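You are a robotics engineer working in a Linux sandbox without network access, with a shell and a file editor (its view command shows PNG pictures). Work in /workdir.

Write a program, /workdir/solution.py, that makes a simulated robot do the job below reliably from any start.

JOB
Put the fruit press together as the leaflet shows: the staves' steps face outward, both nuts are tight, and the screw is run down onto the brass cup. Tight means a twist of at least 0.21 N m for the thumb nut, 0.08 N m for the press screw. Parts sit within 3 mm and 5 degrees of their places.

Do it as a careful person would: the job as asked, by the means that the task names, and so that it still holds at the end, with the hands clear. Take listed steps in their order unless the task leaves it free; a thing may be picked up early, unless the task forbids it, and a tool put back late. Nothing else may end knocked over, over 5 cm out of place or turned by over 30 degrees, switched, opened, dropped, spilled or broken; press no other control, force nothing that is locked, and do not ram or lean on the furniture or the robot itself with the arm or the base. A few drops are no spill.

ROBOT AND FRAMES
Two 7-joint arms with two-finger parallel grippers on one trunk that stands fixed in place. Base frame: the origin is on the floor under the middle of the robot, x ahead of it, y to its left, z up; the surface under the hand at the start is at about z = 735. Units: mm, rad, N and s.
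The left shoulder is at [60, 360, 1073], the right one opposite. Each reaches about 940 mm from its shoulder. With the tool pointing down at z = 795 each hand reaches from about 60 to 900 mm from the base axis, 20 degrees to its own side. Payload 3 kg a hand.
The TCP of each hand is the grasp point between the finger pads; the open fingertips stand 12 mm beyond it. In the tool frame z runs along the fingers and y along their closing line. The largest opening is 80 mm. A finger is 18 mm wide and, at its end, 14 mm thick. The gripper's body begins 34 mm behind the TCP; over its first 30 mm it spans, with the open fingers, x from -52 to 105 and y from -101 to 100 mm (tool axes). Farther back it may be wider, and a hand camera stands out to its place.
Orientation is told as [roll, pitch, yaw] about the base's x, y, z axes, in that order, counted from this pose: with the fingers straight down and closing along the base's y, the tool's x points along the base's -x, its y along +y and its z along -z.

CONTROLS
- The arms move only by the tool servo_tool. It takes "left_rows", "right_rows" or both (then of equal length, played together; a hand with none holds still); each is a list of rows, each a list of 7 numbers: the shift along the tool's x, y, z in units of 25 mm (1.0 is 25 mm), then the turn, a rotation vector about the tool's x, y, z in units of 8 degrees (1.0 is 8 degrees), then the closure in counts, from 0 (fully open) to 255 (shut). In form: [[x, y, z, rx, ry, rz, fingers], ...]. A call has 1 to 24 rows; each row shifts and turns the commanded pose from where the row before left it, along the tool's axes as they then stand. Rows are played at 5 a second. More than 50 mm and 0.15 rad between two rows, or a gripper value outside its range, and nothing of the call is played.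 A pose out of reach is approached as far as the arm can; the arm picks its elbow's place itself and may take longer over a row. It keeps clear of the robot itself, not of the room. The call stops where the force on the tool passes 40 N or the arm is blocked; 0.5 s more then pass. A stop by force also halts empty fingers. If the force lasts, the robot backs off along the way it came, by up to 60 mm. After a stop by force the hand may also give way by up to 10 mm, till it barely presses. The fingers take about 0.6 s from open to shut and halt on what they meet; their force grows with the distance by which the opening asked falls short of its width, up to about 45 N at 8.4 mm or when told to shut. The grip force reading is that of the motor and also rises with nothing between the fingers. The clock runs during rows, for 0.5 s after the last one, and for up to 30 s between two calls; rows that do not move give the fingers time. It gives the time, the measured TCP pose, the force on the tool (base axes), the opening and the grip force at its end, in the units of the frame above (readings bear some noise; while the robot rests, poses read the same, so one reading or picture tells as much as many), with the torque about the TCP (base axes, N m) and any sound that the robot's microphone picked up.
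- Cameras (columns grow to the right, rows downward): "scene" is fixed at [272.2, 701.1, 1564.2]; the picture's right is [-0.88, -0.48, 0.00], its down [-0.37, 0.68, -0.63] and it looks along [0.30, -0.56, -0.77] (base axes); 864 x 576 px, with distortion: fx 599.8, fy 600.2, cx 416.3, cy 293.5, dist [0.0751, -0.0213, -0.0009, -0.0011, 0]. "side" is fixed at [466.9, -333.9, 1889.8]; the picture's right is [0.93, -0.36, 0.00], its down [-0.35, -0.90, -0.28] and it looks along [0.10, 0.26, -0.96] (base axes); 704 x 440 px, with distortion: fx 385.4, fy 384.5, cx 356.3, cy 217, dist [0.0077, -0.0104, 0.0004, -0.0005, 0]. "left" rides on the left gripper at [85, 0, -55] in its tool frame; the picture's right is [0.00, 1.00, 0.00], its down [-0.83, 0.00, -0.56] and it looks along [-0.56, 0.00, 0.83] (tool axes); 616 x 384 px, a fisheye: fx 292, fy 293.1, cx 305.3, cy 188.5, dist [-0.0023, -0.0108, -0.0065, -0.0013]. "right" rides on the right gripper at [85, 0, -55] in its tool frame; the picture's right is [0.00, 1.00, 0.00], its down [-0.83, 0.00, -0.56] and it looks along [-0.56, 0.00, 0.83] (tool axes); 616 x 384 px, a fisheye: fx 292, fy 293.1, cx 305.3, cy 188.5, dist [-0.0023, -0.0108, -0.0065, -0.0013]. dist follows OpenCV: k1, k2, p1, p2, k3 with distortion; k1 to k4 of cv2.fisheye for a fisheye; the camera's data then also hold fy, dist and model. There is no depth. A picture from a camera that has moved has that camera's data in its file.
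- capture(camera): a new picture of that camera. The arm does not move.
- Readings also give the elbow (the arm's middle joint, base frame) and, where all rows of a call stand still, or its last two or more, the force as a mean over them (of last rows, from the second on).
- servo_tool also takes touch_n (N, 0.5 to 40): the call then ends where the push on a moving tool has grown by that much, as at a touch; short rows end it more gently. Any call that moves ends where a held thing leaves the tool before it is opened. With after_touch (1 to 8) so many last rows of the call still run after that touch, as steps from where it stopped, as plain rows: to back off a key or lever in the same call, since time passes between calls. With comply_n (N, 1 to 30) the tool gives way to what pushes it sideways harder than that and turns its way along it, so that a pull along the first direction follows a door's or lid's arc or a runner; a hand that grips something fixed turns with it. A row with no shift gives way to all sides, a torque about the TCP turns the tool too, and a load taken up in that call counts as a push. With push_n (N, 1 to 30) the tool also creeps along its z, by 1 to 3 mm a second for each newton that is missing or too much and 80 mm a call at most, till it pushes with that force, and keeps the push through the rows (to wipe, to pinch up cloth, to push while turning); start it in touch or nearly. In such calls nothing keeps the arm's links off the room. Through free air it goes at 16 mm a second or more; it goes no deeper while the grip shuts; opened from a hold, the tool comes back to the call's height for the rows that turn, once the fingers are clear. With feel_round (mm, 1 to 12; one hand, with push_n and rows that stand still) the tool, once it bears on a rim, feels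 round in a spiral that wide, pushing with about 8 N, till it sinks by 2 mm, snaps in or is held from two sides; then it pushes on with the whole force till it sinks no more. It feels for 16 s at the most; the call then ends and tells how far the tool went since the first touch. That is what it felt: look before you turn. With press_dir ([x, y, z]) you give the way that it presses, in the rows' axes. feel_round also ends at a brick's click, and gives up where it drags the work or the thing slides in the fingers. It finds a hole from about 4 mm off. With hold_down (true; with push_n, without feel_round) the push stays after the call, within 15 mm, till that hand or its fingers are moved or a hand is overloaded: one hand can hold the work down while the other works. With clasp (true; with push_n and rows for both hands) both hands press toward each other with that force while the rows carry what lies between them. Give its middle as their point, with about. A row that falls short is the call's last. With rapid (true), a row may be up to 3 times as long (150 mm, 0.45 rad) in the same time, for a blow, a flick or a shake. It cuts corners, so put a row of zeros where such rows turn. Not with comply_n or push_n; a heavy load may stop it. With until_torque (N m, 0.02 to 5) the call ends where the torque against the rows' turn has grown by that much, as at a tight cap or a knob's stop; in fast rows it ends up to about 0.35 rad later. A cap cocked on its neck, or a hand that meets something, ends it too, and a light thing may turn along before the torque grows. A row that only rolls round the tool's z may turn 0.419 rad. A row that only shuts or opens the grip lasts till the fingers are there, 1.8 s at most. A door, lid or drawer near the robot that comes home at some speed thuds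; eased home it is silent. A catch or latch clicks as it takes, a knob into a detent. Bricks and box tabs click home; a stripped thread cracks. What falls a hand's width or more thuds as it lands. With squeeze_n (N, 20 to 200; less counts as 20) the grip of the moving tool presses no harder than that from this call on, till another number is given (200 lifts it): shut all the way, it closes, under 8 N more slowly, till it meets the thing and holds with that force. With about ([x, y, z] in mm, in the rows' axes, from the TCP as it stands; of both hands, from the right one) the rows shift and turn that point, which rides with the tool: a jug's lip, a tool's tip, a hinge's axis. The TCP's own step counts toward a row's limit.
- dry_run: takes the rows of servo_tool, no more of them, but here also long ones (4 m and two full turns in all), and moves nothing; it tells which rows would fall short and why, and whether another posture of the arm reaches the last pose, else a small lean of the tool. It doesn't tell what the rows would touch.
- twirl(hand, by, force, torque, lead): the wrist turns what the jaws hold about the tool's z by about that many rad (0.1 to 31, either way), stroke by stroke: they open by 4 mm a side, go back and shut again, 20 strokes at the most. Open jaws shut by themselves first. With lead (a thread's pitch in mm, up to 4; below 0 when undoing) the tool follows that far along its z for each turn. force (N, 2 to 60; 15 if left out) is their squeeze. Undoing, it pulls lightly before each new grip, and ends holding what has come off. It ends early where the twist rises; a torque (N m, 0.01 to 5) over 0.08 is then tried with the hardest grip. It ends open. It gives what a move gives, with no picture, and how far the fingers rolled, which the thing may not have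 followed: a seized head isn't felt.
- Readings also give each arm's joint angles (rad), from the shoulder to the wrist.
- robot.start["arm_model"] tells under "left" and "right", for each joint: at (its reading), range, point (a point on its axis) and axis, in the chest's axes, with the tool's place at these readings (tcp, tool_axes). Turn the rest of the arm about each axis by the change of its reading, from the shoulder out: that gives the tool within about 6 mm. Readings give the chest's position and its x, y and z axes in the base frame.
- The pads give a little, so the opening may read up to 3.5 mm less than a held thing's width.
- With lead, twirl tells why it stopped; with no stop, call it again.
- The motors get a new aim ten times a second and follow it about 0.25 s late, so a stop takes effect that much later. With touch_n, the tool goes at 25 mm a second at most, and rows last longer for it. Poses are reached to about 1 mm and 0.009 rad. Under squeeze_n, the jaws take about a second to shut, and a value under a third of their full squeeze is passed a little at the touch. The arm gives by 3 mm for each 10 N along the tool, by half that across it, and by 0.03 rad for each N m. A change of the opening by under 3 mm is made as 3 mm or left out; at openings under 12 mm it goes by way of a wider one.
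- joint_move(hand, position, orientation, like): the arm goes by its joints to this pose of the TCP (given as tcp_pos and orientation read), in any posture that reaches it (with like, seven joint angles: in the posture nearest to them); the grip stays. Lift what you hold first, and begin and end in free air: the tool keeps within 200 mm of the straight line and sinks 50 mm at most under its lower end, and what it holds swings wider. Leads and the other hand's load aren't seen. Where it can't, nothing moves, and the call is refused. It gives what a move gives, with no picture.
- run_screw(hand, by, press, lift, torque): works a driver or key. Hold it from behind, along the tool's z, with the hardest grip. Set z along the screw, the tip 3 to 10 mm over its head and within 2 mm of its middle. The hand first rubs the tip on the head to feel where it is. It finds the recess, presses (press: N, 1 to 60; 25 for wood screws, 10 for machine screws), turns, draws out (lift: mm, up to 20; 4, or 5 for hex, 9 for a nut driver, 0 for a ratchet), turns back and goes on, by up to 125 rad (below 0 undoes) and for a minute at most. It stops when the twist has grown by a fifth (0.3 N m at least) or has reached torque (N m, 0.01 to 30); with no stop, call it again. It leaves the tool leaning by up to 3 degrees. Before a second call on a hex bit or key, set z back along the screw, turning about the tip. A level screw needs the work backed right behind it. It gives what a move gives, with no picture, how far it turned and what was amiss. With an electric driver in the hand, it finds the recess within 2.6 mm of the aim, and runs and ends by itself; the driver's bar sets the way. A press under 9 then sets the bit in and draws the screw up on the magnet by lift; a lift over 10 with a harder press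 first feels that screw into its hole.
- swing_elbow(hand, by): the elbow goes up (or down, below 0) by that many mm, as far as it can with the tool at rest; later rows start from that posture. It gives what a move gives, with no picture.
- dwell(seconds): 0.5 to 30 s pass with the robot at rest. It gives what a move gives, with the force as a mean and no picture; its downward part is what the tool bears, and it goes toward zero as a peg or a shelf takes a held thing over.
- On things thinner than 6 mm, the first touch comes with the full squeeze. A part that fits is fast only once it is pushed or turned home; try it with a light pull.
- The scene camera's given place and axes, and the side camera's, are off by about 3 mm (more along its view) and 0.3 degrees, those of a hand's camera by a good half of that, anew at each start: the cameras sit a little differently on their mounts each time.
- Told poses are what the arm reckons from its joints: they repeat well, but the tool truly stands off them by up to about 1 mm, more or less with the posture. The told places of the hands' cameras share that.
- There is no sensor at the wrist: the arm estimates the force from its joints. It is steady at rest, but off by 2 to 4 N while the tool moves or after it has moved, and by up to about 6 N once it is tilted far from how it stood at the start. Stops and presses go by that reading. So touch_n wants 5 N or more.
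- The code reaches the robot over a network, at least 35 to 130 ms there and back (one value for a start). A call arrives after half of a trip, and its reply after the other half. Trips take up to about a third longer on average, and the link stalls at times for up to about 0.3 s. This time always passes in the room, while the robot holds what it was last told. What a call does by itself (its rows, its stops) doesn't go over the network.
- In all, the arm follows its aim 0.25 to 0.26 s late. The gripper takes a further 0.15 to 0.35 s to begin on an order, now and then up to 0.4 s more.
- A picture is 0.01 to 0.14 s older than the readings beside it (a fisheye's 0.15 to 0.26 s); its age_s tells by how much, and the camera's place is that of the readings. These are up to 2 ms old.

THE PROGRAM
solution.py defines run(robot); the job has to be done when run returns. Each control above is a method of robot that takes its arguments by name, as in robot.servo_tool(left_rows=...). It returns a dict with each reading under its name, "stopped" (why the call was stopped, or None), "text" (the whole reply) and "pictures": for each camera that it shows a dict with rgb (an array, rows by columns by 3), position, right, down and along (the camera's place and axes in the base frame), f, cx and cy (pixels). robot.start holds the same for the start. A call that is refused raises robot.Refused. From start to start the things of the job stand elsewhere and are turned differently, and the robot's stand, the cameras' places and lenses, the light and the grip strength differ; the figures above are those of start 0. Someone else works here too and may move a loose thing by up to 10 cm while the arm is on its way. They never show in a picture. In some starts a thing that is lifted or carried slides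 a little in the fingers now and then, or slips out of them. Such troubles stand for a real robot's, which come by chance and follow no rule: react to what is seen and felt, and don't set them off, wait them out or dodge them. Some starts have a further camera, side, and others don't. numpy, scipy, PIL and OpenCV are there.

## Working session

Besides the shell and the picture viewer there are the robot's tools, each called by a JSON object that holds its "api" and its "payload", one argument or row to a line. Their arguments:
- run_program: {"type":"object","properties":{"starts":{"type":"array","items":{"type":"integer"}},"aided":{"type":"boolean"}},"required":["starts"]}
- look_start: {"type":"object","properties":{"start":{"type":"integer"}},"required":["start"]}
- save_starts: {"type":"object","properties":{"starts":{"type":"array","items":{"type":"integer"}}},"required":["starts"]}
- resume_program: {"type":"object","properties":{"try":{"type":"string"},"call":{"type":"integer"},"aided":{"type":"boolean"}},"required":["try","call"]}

Start 0 reads:
time: 0.0
left_tcp_pos: [513.9, 171.0, 1110.8]
left_orientation: [0.0, 0.0, 0.002]
left_wrist_force: [0.0, 0.0, 0.0]
left_ft_torque: [0.0, 0.0, 0.0]
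left_gripper_width: 80.1
left_grip_force: 0.1
left_joint angles: [0.29, -0.197, 0.099, 2.187, 0.021, 1.15, 0.379]
left_elbow: [75.0, 347.1, 1398.9]
right_tcp_pos: [459.7, -289.9, 1080.0]
right_orientation: [0.002, -0.002, 0.0]
right_wrist_force: [0.0, 0.0, 0.0]
right_ft_torque: [0.0, 0.0, 0.0]
right_gripper_width: 80.1
right_grip_force: 0.0
right_joint angles: [0.087, -0.443, 0.079, 2.501, 0.04, 1.082, 0.14]
right_elbow: [-0.9, -358.9, 1393.9]
chest position: [-0.0, 0.0, 1073.0]
chest axes: [[1.0, 0.0004, 0.0], [-0.0004, 1.0, 0.0], [0.0, 0.0, 1.0]]
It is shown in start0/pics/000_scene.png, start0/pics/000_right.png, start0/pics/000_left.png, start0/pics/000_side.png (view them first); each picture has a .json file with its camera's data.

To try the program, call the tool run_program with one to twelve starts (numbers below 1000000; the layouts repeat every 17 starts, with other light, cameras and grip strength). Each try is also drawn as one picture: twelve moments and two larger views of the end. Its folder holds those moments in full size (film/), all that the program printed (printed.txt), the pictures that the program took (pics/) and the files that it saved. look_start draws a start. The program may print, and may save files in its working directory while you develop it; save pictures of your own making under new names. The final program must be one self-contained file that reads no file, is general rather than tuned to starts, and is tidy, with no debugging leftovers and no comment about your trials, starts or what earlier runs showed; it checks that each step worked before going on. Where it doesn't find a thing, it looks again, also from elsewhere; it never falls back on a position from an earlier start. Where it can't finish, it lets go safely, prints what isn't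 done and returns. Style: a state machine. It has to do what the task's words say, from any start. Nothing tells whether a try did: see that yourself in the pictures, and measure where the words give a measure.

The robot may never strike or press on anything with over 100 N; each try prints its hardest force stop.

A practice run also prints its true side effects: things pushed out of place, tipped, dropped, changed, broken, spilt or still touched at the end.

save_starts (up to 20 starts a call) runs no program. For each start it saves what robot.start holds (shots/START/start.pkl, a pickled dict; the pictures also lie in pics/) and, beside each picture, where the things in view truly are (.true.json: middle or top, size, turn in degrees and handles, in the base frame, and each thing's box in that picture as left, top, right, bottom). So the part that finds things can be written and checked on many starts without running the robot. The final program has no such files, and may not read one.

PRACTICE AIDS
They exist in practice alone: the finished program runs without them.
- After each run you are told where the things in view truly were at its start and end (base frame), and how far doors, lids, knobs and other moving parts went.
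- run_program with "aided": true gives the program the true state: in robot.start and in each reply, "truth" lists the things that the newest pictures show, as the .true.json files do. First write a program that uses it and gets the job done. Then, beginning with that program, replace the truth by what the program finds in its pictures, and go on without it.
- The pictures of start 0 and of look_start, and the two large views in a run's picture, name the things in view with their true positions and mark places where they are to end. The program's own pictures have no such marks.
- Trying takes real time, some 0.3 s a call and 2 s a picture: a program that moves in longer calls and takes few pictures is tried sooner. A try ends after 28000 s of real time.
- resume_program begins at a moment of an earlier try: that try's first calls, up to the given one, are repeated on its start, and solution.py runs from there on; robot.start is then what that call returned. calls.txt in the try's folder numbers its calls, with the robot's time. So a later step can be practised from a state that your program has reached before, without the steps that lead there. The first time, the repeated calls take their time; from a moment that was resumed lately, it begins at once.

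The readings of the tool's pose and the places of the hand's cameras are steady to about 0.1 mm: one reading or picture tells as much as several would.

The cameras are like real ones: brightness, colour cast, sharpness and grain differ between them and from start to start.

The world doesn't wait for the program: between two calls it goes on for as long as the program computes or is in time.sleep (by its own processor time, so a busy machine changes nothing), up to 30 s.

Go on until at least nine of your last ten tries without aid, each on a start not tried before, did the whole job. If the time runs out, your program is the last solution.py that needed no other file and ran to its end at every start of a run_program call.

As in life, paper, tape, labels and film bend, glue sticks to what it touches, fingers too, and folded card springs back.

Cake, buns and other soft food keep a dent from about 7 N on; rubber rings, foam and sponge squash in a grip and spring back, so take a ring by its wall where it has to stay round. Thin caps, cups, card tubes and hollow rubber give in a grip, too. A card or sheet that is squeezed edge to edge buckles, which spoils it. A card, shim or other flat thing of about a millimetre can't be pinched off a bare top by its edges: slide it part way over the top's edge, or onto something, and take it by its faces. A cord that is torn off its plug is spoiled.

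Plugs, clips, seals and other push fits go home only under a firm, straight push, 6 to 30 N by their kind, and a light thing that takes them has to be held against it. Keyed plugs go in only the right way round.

```bash
cd /workdir; ls -laR . | head -50; cat start0/pics/*.json; nproc; free -g; python3 -c "import cv2, numpy, scipy; print(cv2.__version__, numpy.__version__, scipy.__version__)"; pip list 2>/dev/null
```

```text
.:
total 16
drwxr-xr-x  4 agent agent 4096 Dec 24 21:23 .
drwxr-xr-x 22 root  root  4096 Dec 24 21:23 ..
drwxr-xr-x  2 agent agent 4096 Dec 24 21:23 pics
drwxr-xr-x  3 agent agent 4096 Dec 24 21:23 start0

./pics:
total 8
drwxr-xr-x 2 agent agent 4096 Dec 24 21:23 .
drwxr-xr-x 4 agent agent 4096 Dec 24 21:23 ..

./start0:
total 12
drwxr-xr-x 3 agent agent 4096 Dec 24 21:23 .
drwxr-xr-x 4 agent agent 4096 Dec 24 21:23 ..
drwxr-xr-x 2 agent agent 4096 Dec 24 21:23 pics

./start0/pics:
total 1844
drwxr-xr-x 2 agent agent   4096 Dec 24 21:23 .
drwxr-xr-x 3 agent agent   4096 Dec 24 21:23 ..
-rw-r--r-- 1 agent agent    272 Jan  1  1970 000_left.json
-rw-r--r-- 1 agent agent 323046 Jan  1  1970 000_left.png
-rw-r--r-- 1 agent agent    272 Jan  1  1970 000_right.json
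-rw-r--r-- 1 agent agent 314623 Jan  1  1970 000_right.png
-rw-r--r-- 1 agent agent    275 Jan  1  1970 000_scene.json
-rw-r--r-- 1 agent agent 767370 Jan  1  1970 000_scene.png
-rw-r--r-- 1 agent agent    276 Jan  1  1970 000_side.json
-rw-r--r-- 1 agent agent 451255 Jan  1  1970 000_side.png
{"position": [430.0, 170.9, 1166.3], "right": [-0.0006, 1.0, -0.0005], "down": [0.827, 0.0007, 0.5622], "along": [0.5622, -0.0001, -0.827], "f": 292.0, "cx": 305.3, "cy": 188.5, "fy": 293.1, "dist": [-0.0023, -0.0108, -0.0065, -0.0013], "model": "fisheye", "age_s": 0.215}{"position": [375.0, -290.4, 1134.3], "right": [0.0005, 1.0, 0.0011], "down": [0.8267, -0.001, 0.5627], "along": [0.5627, 0.0006, -0.8267], "f": 292.0, "cx": 305.3, "cy": 188.5, "fy": 293.1, "dist": [-0.0023, -0.0108, -0.0065, -0.0013], "model": "fisheye", "age_s": 0.238}{"position": [272.2, 701.1, 1564.2], "right": [-0.879, -0.4768, 0.0], "down": [-0.3684, 0.6792, -0.6348], "along": [0.3027, -0.558, -0.7727], "f": 599.8, "cx": 416.3, "cy": 293.5, "fy": 600.2, "dist": [0.0751, -0.0213, -0.0009, -0.0011, 0], "model": "radial", "age_s": 0.067}{"position": [466.9, -333.9, 1889.8], "right": [0.9321, -0.3621, 0.0], "down": [-0.3478, -0.8955, -0.2777], "along": [0.1006, 0.2589, -0.9607], "f": 385.4, "cx": 356.3, "cy": 217.0, "fy": 384.5, "dist": [0.0077, -0.0104, 0.0004, -0.0005, 0], "model": "radial", "age_s": 0.077}2
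               total        used        free      shared  buff/cache   available
Mem:               3           0           3           0           0           3
Swap:              0           0           0
4.12.0 2.3.5 1.16.1
```

View /workdir/start0/pics/000_scene.png

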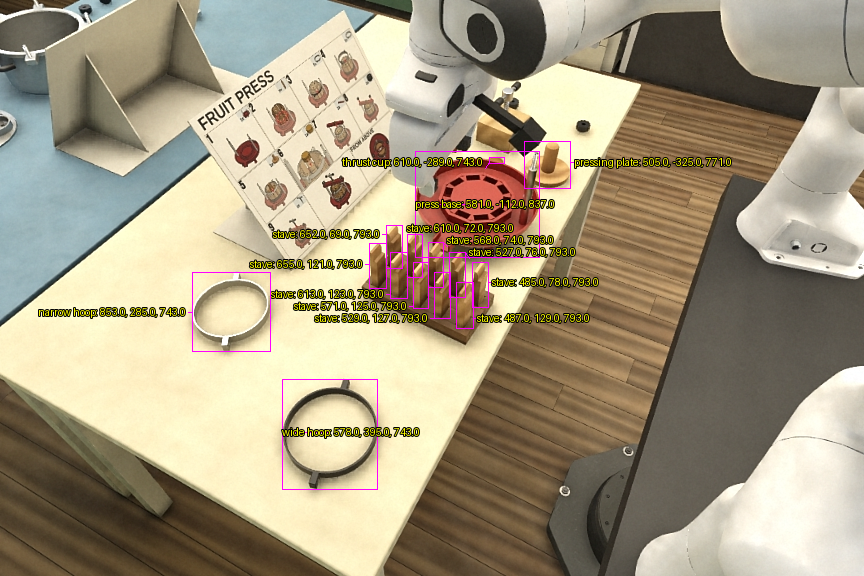

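View /workdir/start0/pics/000_right.png

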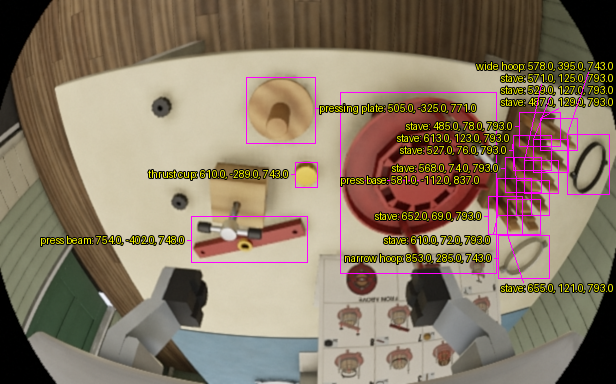

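View /workdir/start0/pics/000_left.png

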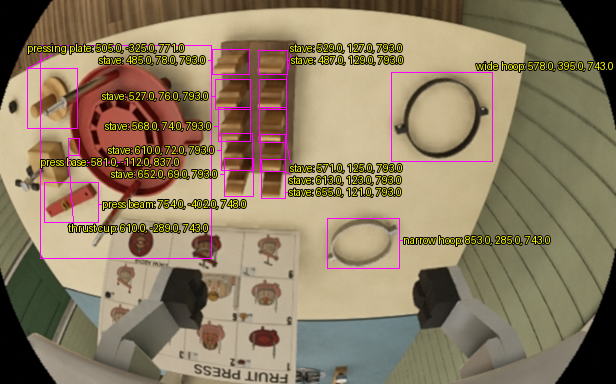

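View /workdir/start0/pics/000_side.png

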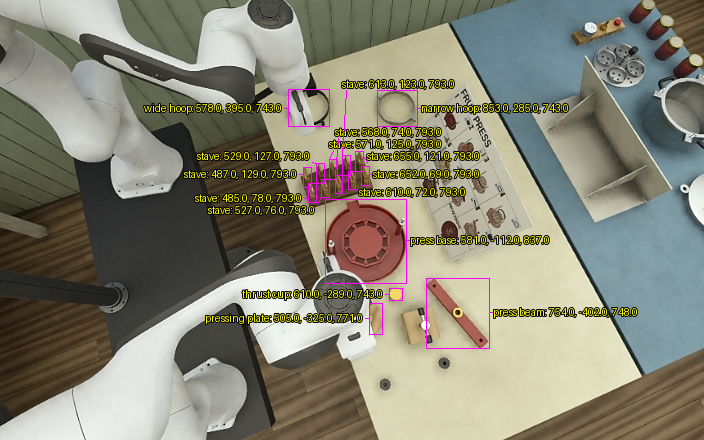

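{"api": "save_starts", "payload": {
  "starts": [0,1,2,3,4,5,6,7,8,9,10,11,12,13,14,15,16]
}}

```text
shots/0: start.pkl, pics/000_scene.true.json, pics/000_right.true.json, pics/000_left.true.json, pics/000_side.true.json
shots/1: start.pkl, pics/000_scene.true.json, pics/000_right.true.json, pics/000_left.true.json, pics/000_side.true.json
shots/2: start.pkl, pics/000_scene.true.json, pics/000_right.true.json, pics/000_left.true.json, pics/000_side.true.json
shots/3: start.pkl, pics/000_scene.true.json, pics/000_right.true.json, pics/000_left.true.json, pics/000_side.true.json
shots/4: start.pkl, pics/000_scene.true.json, pics/000_right.true.json, pics/000_left.true.json, pics/000_side.true.json
shots/5: start.pkl, pics/000_scene.true.json, pics/000_right.true.json, pics/000_left.true.json, pics/000_side.true.json
shots/6: start.pkl, pics/000_scene.true.json, pics/000_right.true.json, pics/000_left.true.json, pics/000_side.true.json
shots/7: start.pkl, pics/000_scene.true.json, pics/000_right.true.json, pics/000_left.true.json, pics/000_side.true.json
shots/8: start.pkl, pics/000_scene.true.json, pics/000_right.true.json, pics/000_left.true.json, pics/000_side.true.json
shots/9: start.pkl, pics/000_scene.true.json, pics/000_right.true.json, pics/000_left.true.json, pics/000_side.true.json
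shots/10: start.pkl, pics/000_scene.true.json, pics/000_right.true.json, pics/000_left.true.json, pics/000_side.true.json
shots/11: start.pkl, pics/000_scene.true.json, pics/000_right.true.json, pics/000_left.true.json, pics/000_side.true.json
shots/12: start.pkl, pics/000_scene.true.json, pics/000_right.true.json, pics/000_left.true.json, pics/000_side.true.json
shots/13: start.pkl, pics/000_scene.true.json, pics/000_right.true.json, pics/000_left.true.json, pics/000_side.true.json
shots/14: start.pkl, pics/000_scene.true.json, pics/000_right.true.json, pics/000_left.true.json, pics/000_side.true.json
shots/15: start.pkl, pics/000_scene.true.json, pics/000_right.true.json, pics/000_left.true.json, pics/000_side.true.json
shots/16: start.pkl, pics/000_scene.true.json, pics/000_right.true.json, pics/000_left.true.json, pics/000_side.true.json
```

```bash
cd /workdir; ls shots/0 shots/0/pics; cat shots/0/pics/000_side.true.json; echo; python3 -c "
import pickle
s=pickle.load(open('shots/0/start.pkl','rb'))
for k,v in s.items():
    if k=='pictures':
        for c,p in v.items(): print(c,{a:(b if a!='rgb' else b.shape) for a,b in p.items()})
    else: print(k,':',v)
"
```

```text
shots/0:
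pics
start.pkl

shots/0/pics:
000_left.json
000_left.png
000_left.true.json
000_right.json
000_right.png
000_right.true.json
000_scene.json
000_scene.png
000_scene.true.json
000_side.json
000_side.png
000_side.true.json
{"time_s": 0.0, "things": [{"name": "press base", "centre": [581.0, -112.0, 837.0], "size": [235.0, 256.0, 205.0], "yaw": 177.0, "tilt": 0, "foot_top_z": [735.0, 940.0], "box": [325, 199, 406, 283]}, {"name": "stave", "centre": [487.0, 129.0, 793.0], "size": [26.0, 14.0, 100.0], "yaw": -93.0, "tilt": 0, "foot_top_z": [743.0, 843.0], "box": [303, 167, 311, 187]}, {"name": "stave", "centre": [485.0, 78.0, 793.0], "size": [26.0, 14.0, 100.0], "yaw": -93.0, "tilt": 0, "foot_top_z": [743.0, 843.0], "box": [308, 183, 316, 202]}, {"name": "stave", "centre": [529.0, 127.0, 793.0], "size": [26.0, 14.0, 100.0], "yaw": -93.0, "tilt": 0, "foot_top_z": [743.0, 843.0], "box": [316, 163, 324, 183]}, {"name": "stave", "centre": [527.0, 76.0, 793.0], "size": [26.0, 14.0, 100.0], "yaw": -93.0, "tilt": 0, "foot_top_z": [743.0, 843.0], "box": [321, 179, 329, 197]}, {"name": "stave", "centre": [571.0, 125.0, 793.0], "size": [26.0, 14.0, 100.0], "yaw": -93.0, "tilt": 0, "foot_top_z": [743.0, 843.0], "box": [329, 159, 337, 179]}, {"name": "stave", "centre": [568.0, 74.0, 793.0], "size": [26.0, 14.0, 100.0], "yaw": -93.0, "tilt": 0, "foot_top_z": [743.0, 843.0], "box": [335, 175, 342, 193]}, {"name": "stave", "centre": [613.0, 123.0, 793.0], "size": [26.0, 14.0, 100.0], "yaw": -93.0, "tilt": 0, "foot_top_z": [743.0, 843.0], "box": [342, 155, 350, 175]}, {"name": "stave", "centre": [610.0, 72.0, 793.0], "size": [26.0, 14.0, 100.0], "yaw": -93.0, "tilt": 0, "foot_top_z": [743.0, 843.0], "box": [348, 171, 355, 189]}, {"name": "stave", "centre": [655.0, 121.0, 793.0], "size": [26.0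, 14.0, 100.0], "yaw": -93.0, "tilt": 0, "foot_top_z": [743.0, 843.0], "box": [355, 151, 363, 171]}, {"name": "stave", "centre": [652.0, 69.0, 793.0], "size": [26.0, 14.0, 100.0], "yaw": -93.0, "tilt": 0, "foot_top_z": [743.0, 843.0], "box": [361, 166, 369, 185]}, {"name": "wide hoop", "centre": [578.0, 395.0, 743.0], "size": [171.0, 138.0, 16.0], "yaw": 106.0, "tilt": 0, "foot_top_z": [735.0, 751.0], "box": [288, 89, 329, 126]}, {"name": "narrow hoop", "centre": [853.0, 285.0, 743.0], "size": [159.0, 126.0, 16.0], "yaw": 122.0, "tilt": 0, "foot_top_z": [735.0, 751.0], "box": [377, 90, 417, 126]}, {"name": "pressing plate", "centre": [505.0, -325.0, 771.0], "size": [93.0, 93.0, 72.0], "yaw": -95.0, "tilt": 0, "foot_top_z": [735.0, 807.0], "box": [369, 303, 382, 334]}, {"name": "thrust cup", "centre": [610.0, -289.0, 743.0], "size": [37.0, 37.0, 17.0], "yaw": -116.0, "tilt": 0, "foot_top_z": [735.0, 752.0], "box": [389, 288, 402, 300]}, {"name": "press beam", "centre": [754.0, -402.0, 748.0], "size": [228.0, 30.0, 26.0], "yaw": -72.0, "tilt": 0, "foot_top_z": [735.0, 761.0], "box": [426, 278, 489, 348]}]}
stopped : None
text : time: 0.0
left_tcp_pos: [513.9, 171.0, 1110.8]
left_orientation: [0.0, 0.0, 0.002]
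left_wrist_force: [0.0, 0.0, 0.0]
left_ft_torque: [0.0, 0.0, 0.0]
left_gripper_width: 80.1
left_grip_force: 0.1
left_joint angles: [0.29, -0.197, 0.099, 2.187, 0.021, 1.15, 0.379]
left_elbow: [75.0, 347.1, 1398.9]
right_tcp_pos: [459.7, -289.9, 1080.0]
right_orientation: [0.002, -0.002, 0.0]
right_wrist_force: [0.0, 0.0, 0.0]
right_ft_torque: [0.0, 0.0, 0.0]
right_gripper_width: 80.1
right_grip_force: 0.0
right_joint angles: [0.087, -0.443, 0.079, 2.501, 0.04, 1.082, 0.14]
right_elbow: [-0.9, -358.9, 1393.9]
chest position: [-0.0, 0.0, 1073.0]
chest axes: [[1.0, 0.0004, 0.0], [-0.0004, 1.0, 0.0], [0.0, 0.0, 1.0]]
time : 0.0
left_tcp_pos : [513.9, 171.0, 1110.8]
left_orientation : [0.0, 0.0, 0.002]
left_wrist_force : [0.0, 0.0, 0.0]
left_ft_torque : [0.0, 0.0, 0.0]
left_gripper_width : 80.1
left_grip_force : 0.1
left_joint angles : [0.29, -0.197, 0.099, 2.187, 0.021, 1.15, 0.379]
left_elbow : [75.0, 347.1, 1398.9]
right_tcp_pos : [459.7, -289.9, 1080.0]
right_orientation : [0.002, -0.002, 0.0]
right_wrist_force : [0.0, 0.0, 0.0]
right_ft_torque : [0.0, 0.0, 0.0]
right_gripper_width : 80.1
right_grip_force : 0.0
right_joint angles : [0.087, -0.443, 0.079, 2.501, 0.04, 1.082, 0.14]
right_elbow : [-0.9, -358.9, 1393.9]
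chest position : [-0.0, 0.0, 1073.0]
chest axes : [[1.0, 0.0004, 0.0], [-0.0004, 1.0, 0.0], [0.0, 0.0, 1.0]]
scene {'position': array([ 272.2,  701.1, 1564.2]), 'right': array([-0.879 , -0.4768,  0.    ]), 'down': array([-0.3684,  0.6792, -0.6348]), 'along': array([ 0.3027, -0.558 , -0.7727]), 'f': 599.8, 'cx': 416.3, 'cy': 293.5, 'fy': 600.2, 'dist': array([ 0.0751, -0.0213, -0.0009, -0.0011,  0.    ]), 'model': 'radial', 'age_s': 0.067, 'rgb': (576, 864, 3)}
right {'position': array([ 375. , -290.4, 1134.3]), 'right': array([5.0e-04, 1.0e+00, 1.1e-03]), 'down': array([ 0.8267, -0.001 ,  0.5627]), 'along': array([ 5.627e-01,  6.000e-04, -8.267e-01]), 'f': 292.0, 'cx': 305.3, 'cy': 188.5, 'fy': 293.1, 'dist': array([-0.0023, -0.0108, -0.0065, -0.0013]), 'model': 'fisheye', 'age_s': 0.238, 'rgb': (384, 616, 3)}
left {'position': array([ 430. ,  170.9, 1166.3]), 'right': array([-6.e-04,  1.e+00, -5.e-04]), 'down': array([8.270e-01, 7.000e-04, 5.622e-01]), 'along': array([ 5.622e-01, -1.000e-04, -8.270e-01]), 'f': 292.0, 'cx': 305.3, 'cy': 188.5, 'fy': 293.1, 'dist': array([-0.0023, -0.0108, -0.0065, -0.0013]), 'model': 'fisheye', 'age_s': 0.215, 'rgb': (384, 616, 3)}
side {'position': array([ 466.9, -333.9, 1889.8]), 'right': array([ 0.9321, -0.3621,  0.    ]), 'down': array([-0.3478, -0.8955, -0.2777]), 'along': array([ 0.1006,  0.2589, -0.9607]), 'f': 385.4, 'cx': 356.3, 'cy': 217.0, 'fy': 384.5, 'dist': array([ 0.0077, -0.0104,  0.0004, -0.0005,  0.    ]), 'model': 'radial', 'age_s': 0.077, 'rgb': (440, 704, 3)}
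arm_model : {'left': {'at': [0.2899, -0.19705, 0.09879, 2.18655, 0.02147, 1.15087, 0.37891], 'range': [[-2.86234, 2.86234], [-1.72788, 1.72788], [-2.86234, 2.86234], [0.10472, 3.03687], [-2.86234, 2.86234], [-0.57596, 3.12414], [-3.64774, 2.07694]], 'point': [[60.0, 360.0, 0.0], [60.0, 360.0, 0.0], [0.7, 377.7, 309.9], [75.5, 346.9, 326.0], [432.1, 203.4, 244.9], [432.1, 203.4, 244.9], [513.9, 170.9, 137.9]], 'axis': [[0.0, 0.0, -1.0], [0.2858, 0.9583, 0.0], [0.1876, -0.056, -0.9806], [0.3771, 0.926, 0.0193], [-0.8488, 0.3371, 0.4073], [0.369, 0.9294, -0.0003], [-0.0004, 0.0004, 1.0]], 'slides': [False, False, False, False, False, False, False], 'tcp': [513.9, 170.8, 37.9], 'tool_axes': [[-1.0, -0.001, -0.0004], [-0.001, 1.0, -0.0004], [0.0004, -0.0004, -1.0]]}, 'right': {'at': [0.08727, -0.44296, 0.07906, 2.50018, 0.03927, 1.08228, 0.14015], 'range': [[-2.86234, 2.86234], [-1.72788, 1.72788], [-2.86234, 2.86234], [0.10472, 3.03687], [-2.86234, 2.86234], [-0.57596, 3.12414], [-3.64774, 2.07694]], 'point': [[60.0, -360.0, 0.0], [60.0, -360.0, 0.0], [-74.9, -371.8, 285.5], [-1.5, -358.8, 320.8], [372.2, -302.7, 213.8], [372.2, -302.7, 213.8], [459.5, -290.3, 106.9]], 'axis': [[0.0, 0.0, 1.0], [-0.0872, 0.9962, 0.0], [-0.427, -0.0374, 0.9035], [-0.158, 0.9869, -0.0338], [0.8748, 0.124, -0.4683], [-0.1398, 0.9902, 0.0009], [0.0011, 0.0011, -1.0]], 'slides': [False, False, False, False, False, False, False], 'tcp': [459.6, -290.2, 6.9], 'tool_axes': [[-1.0, -0.0001, -0.0011], [-0.0001, 1.0, 0.0011], [0.0011, 0.0011, -1.0]]}}
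```

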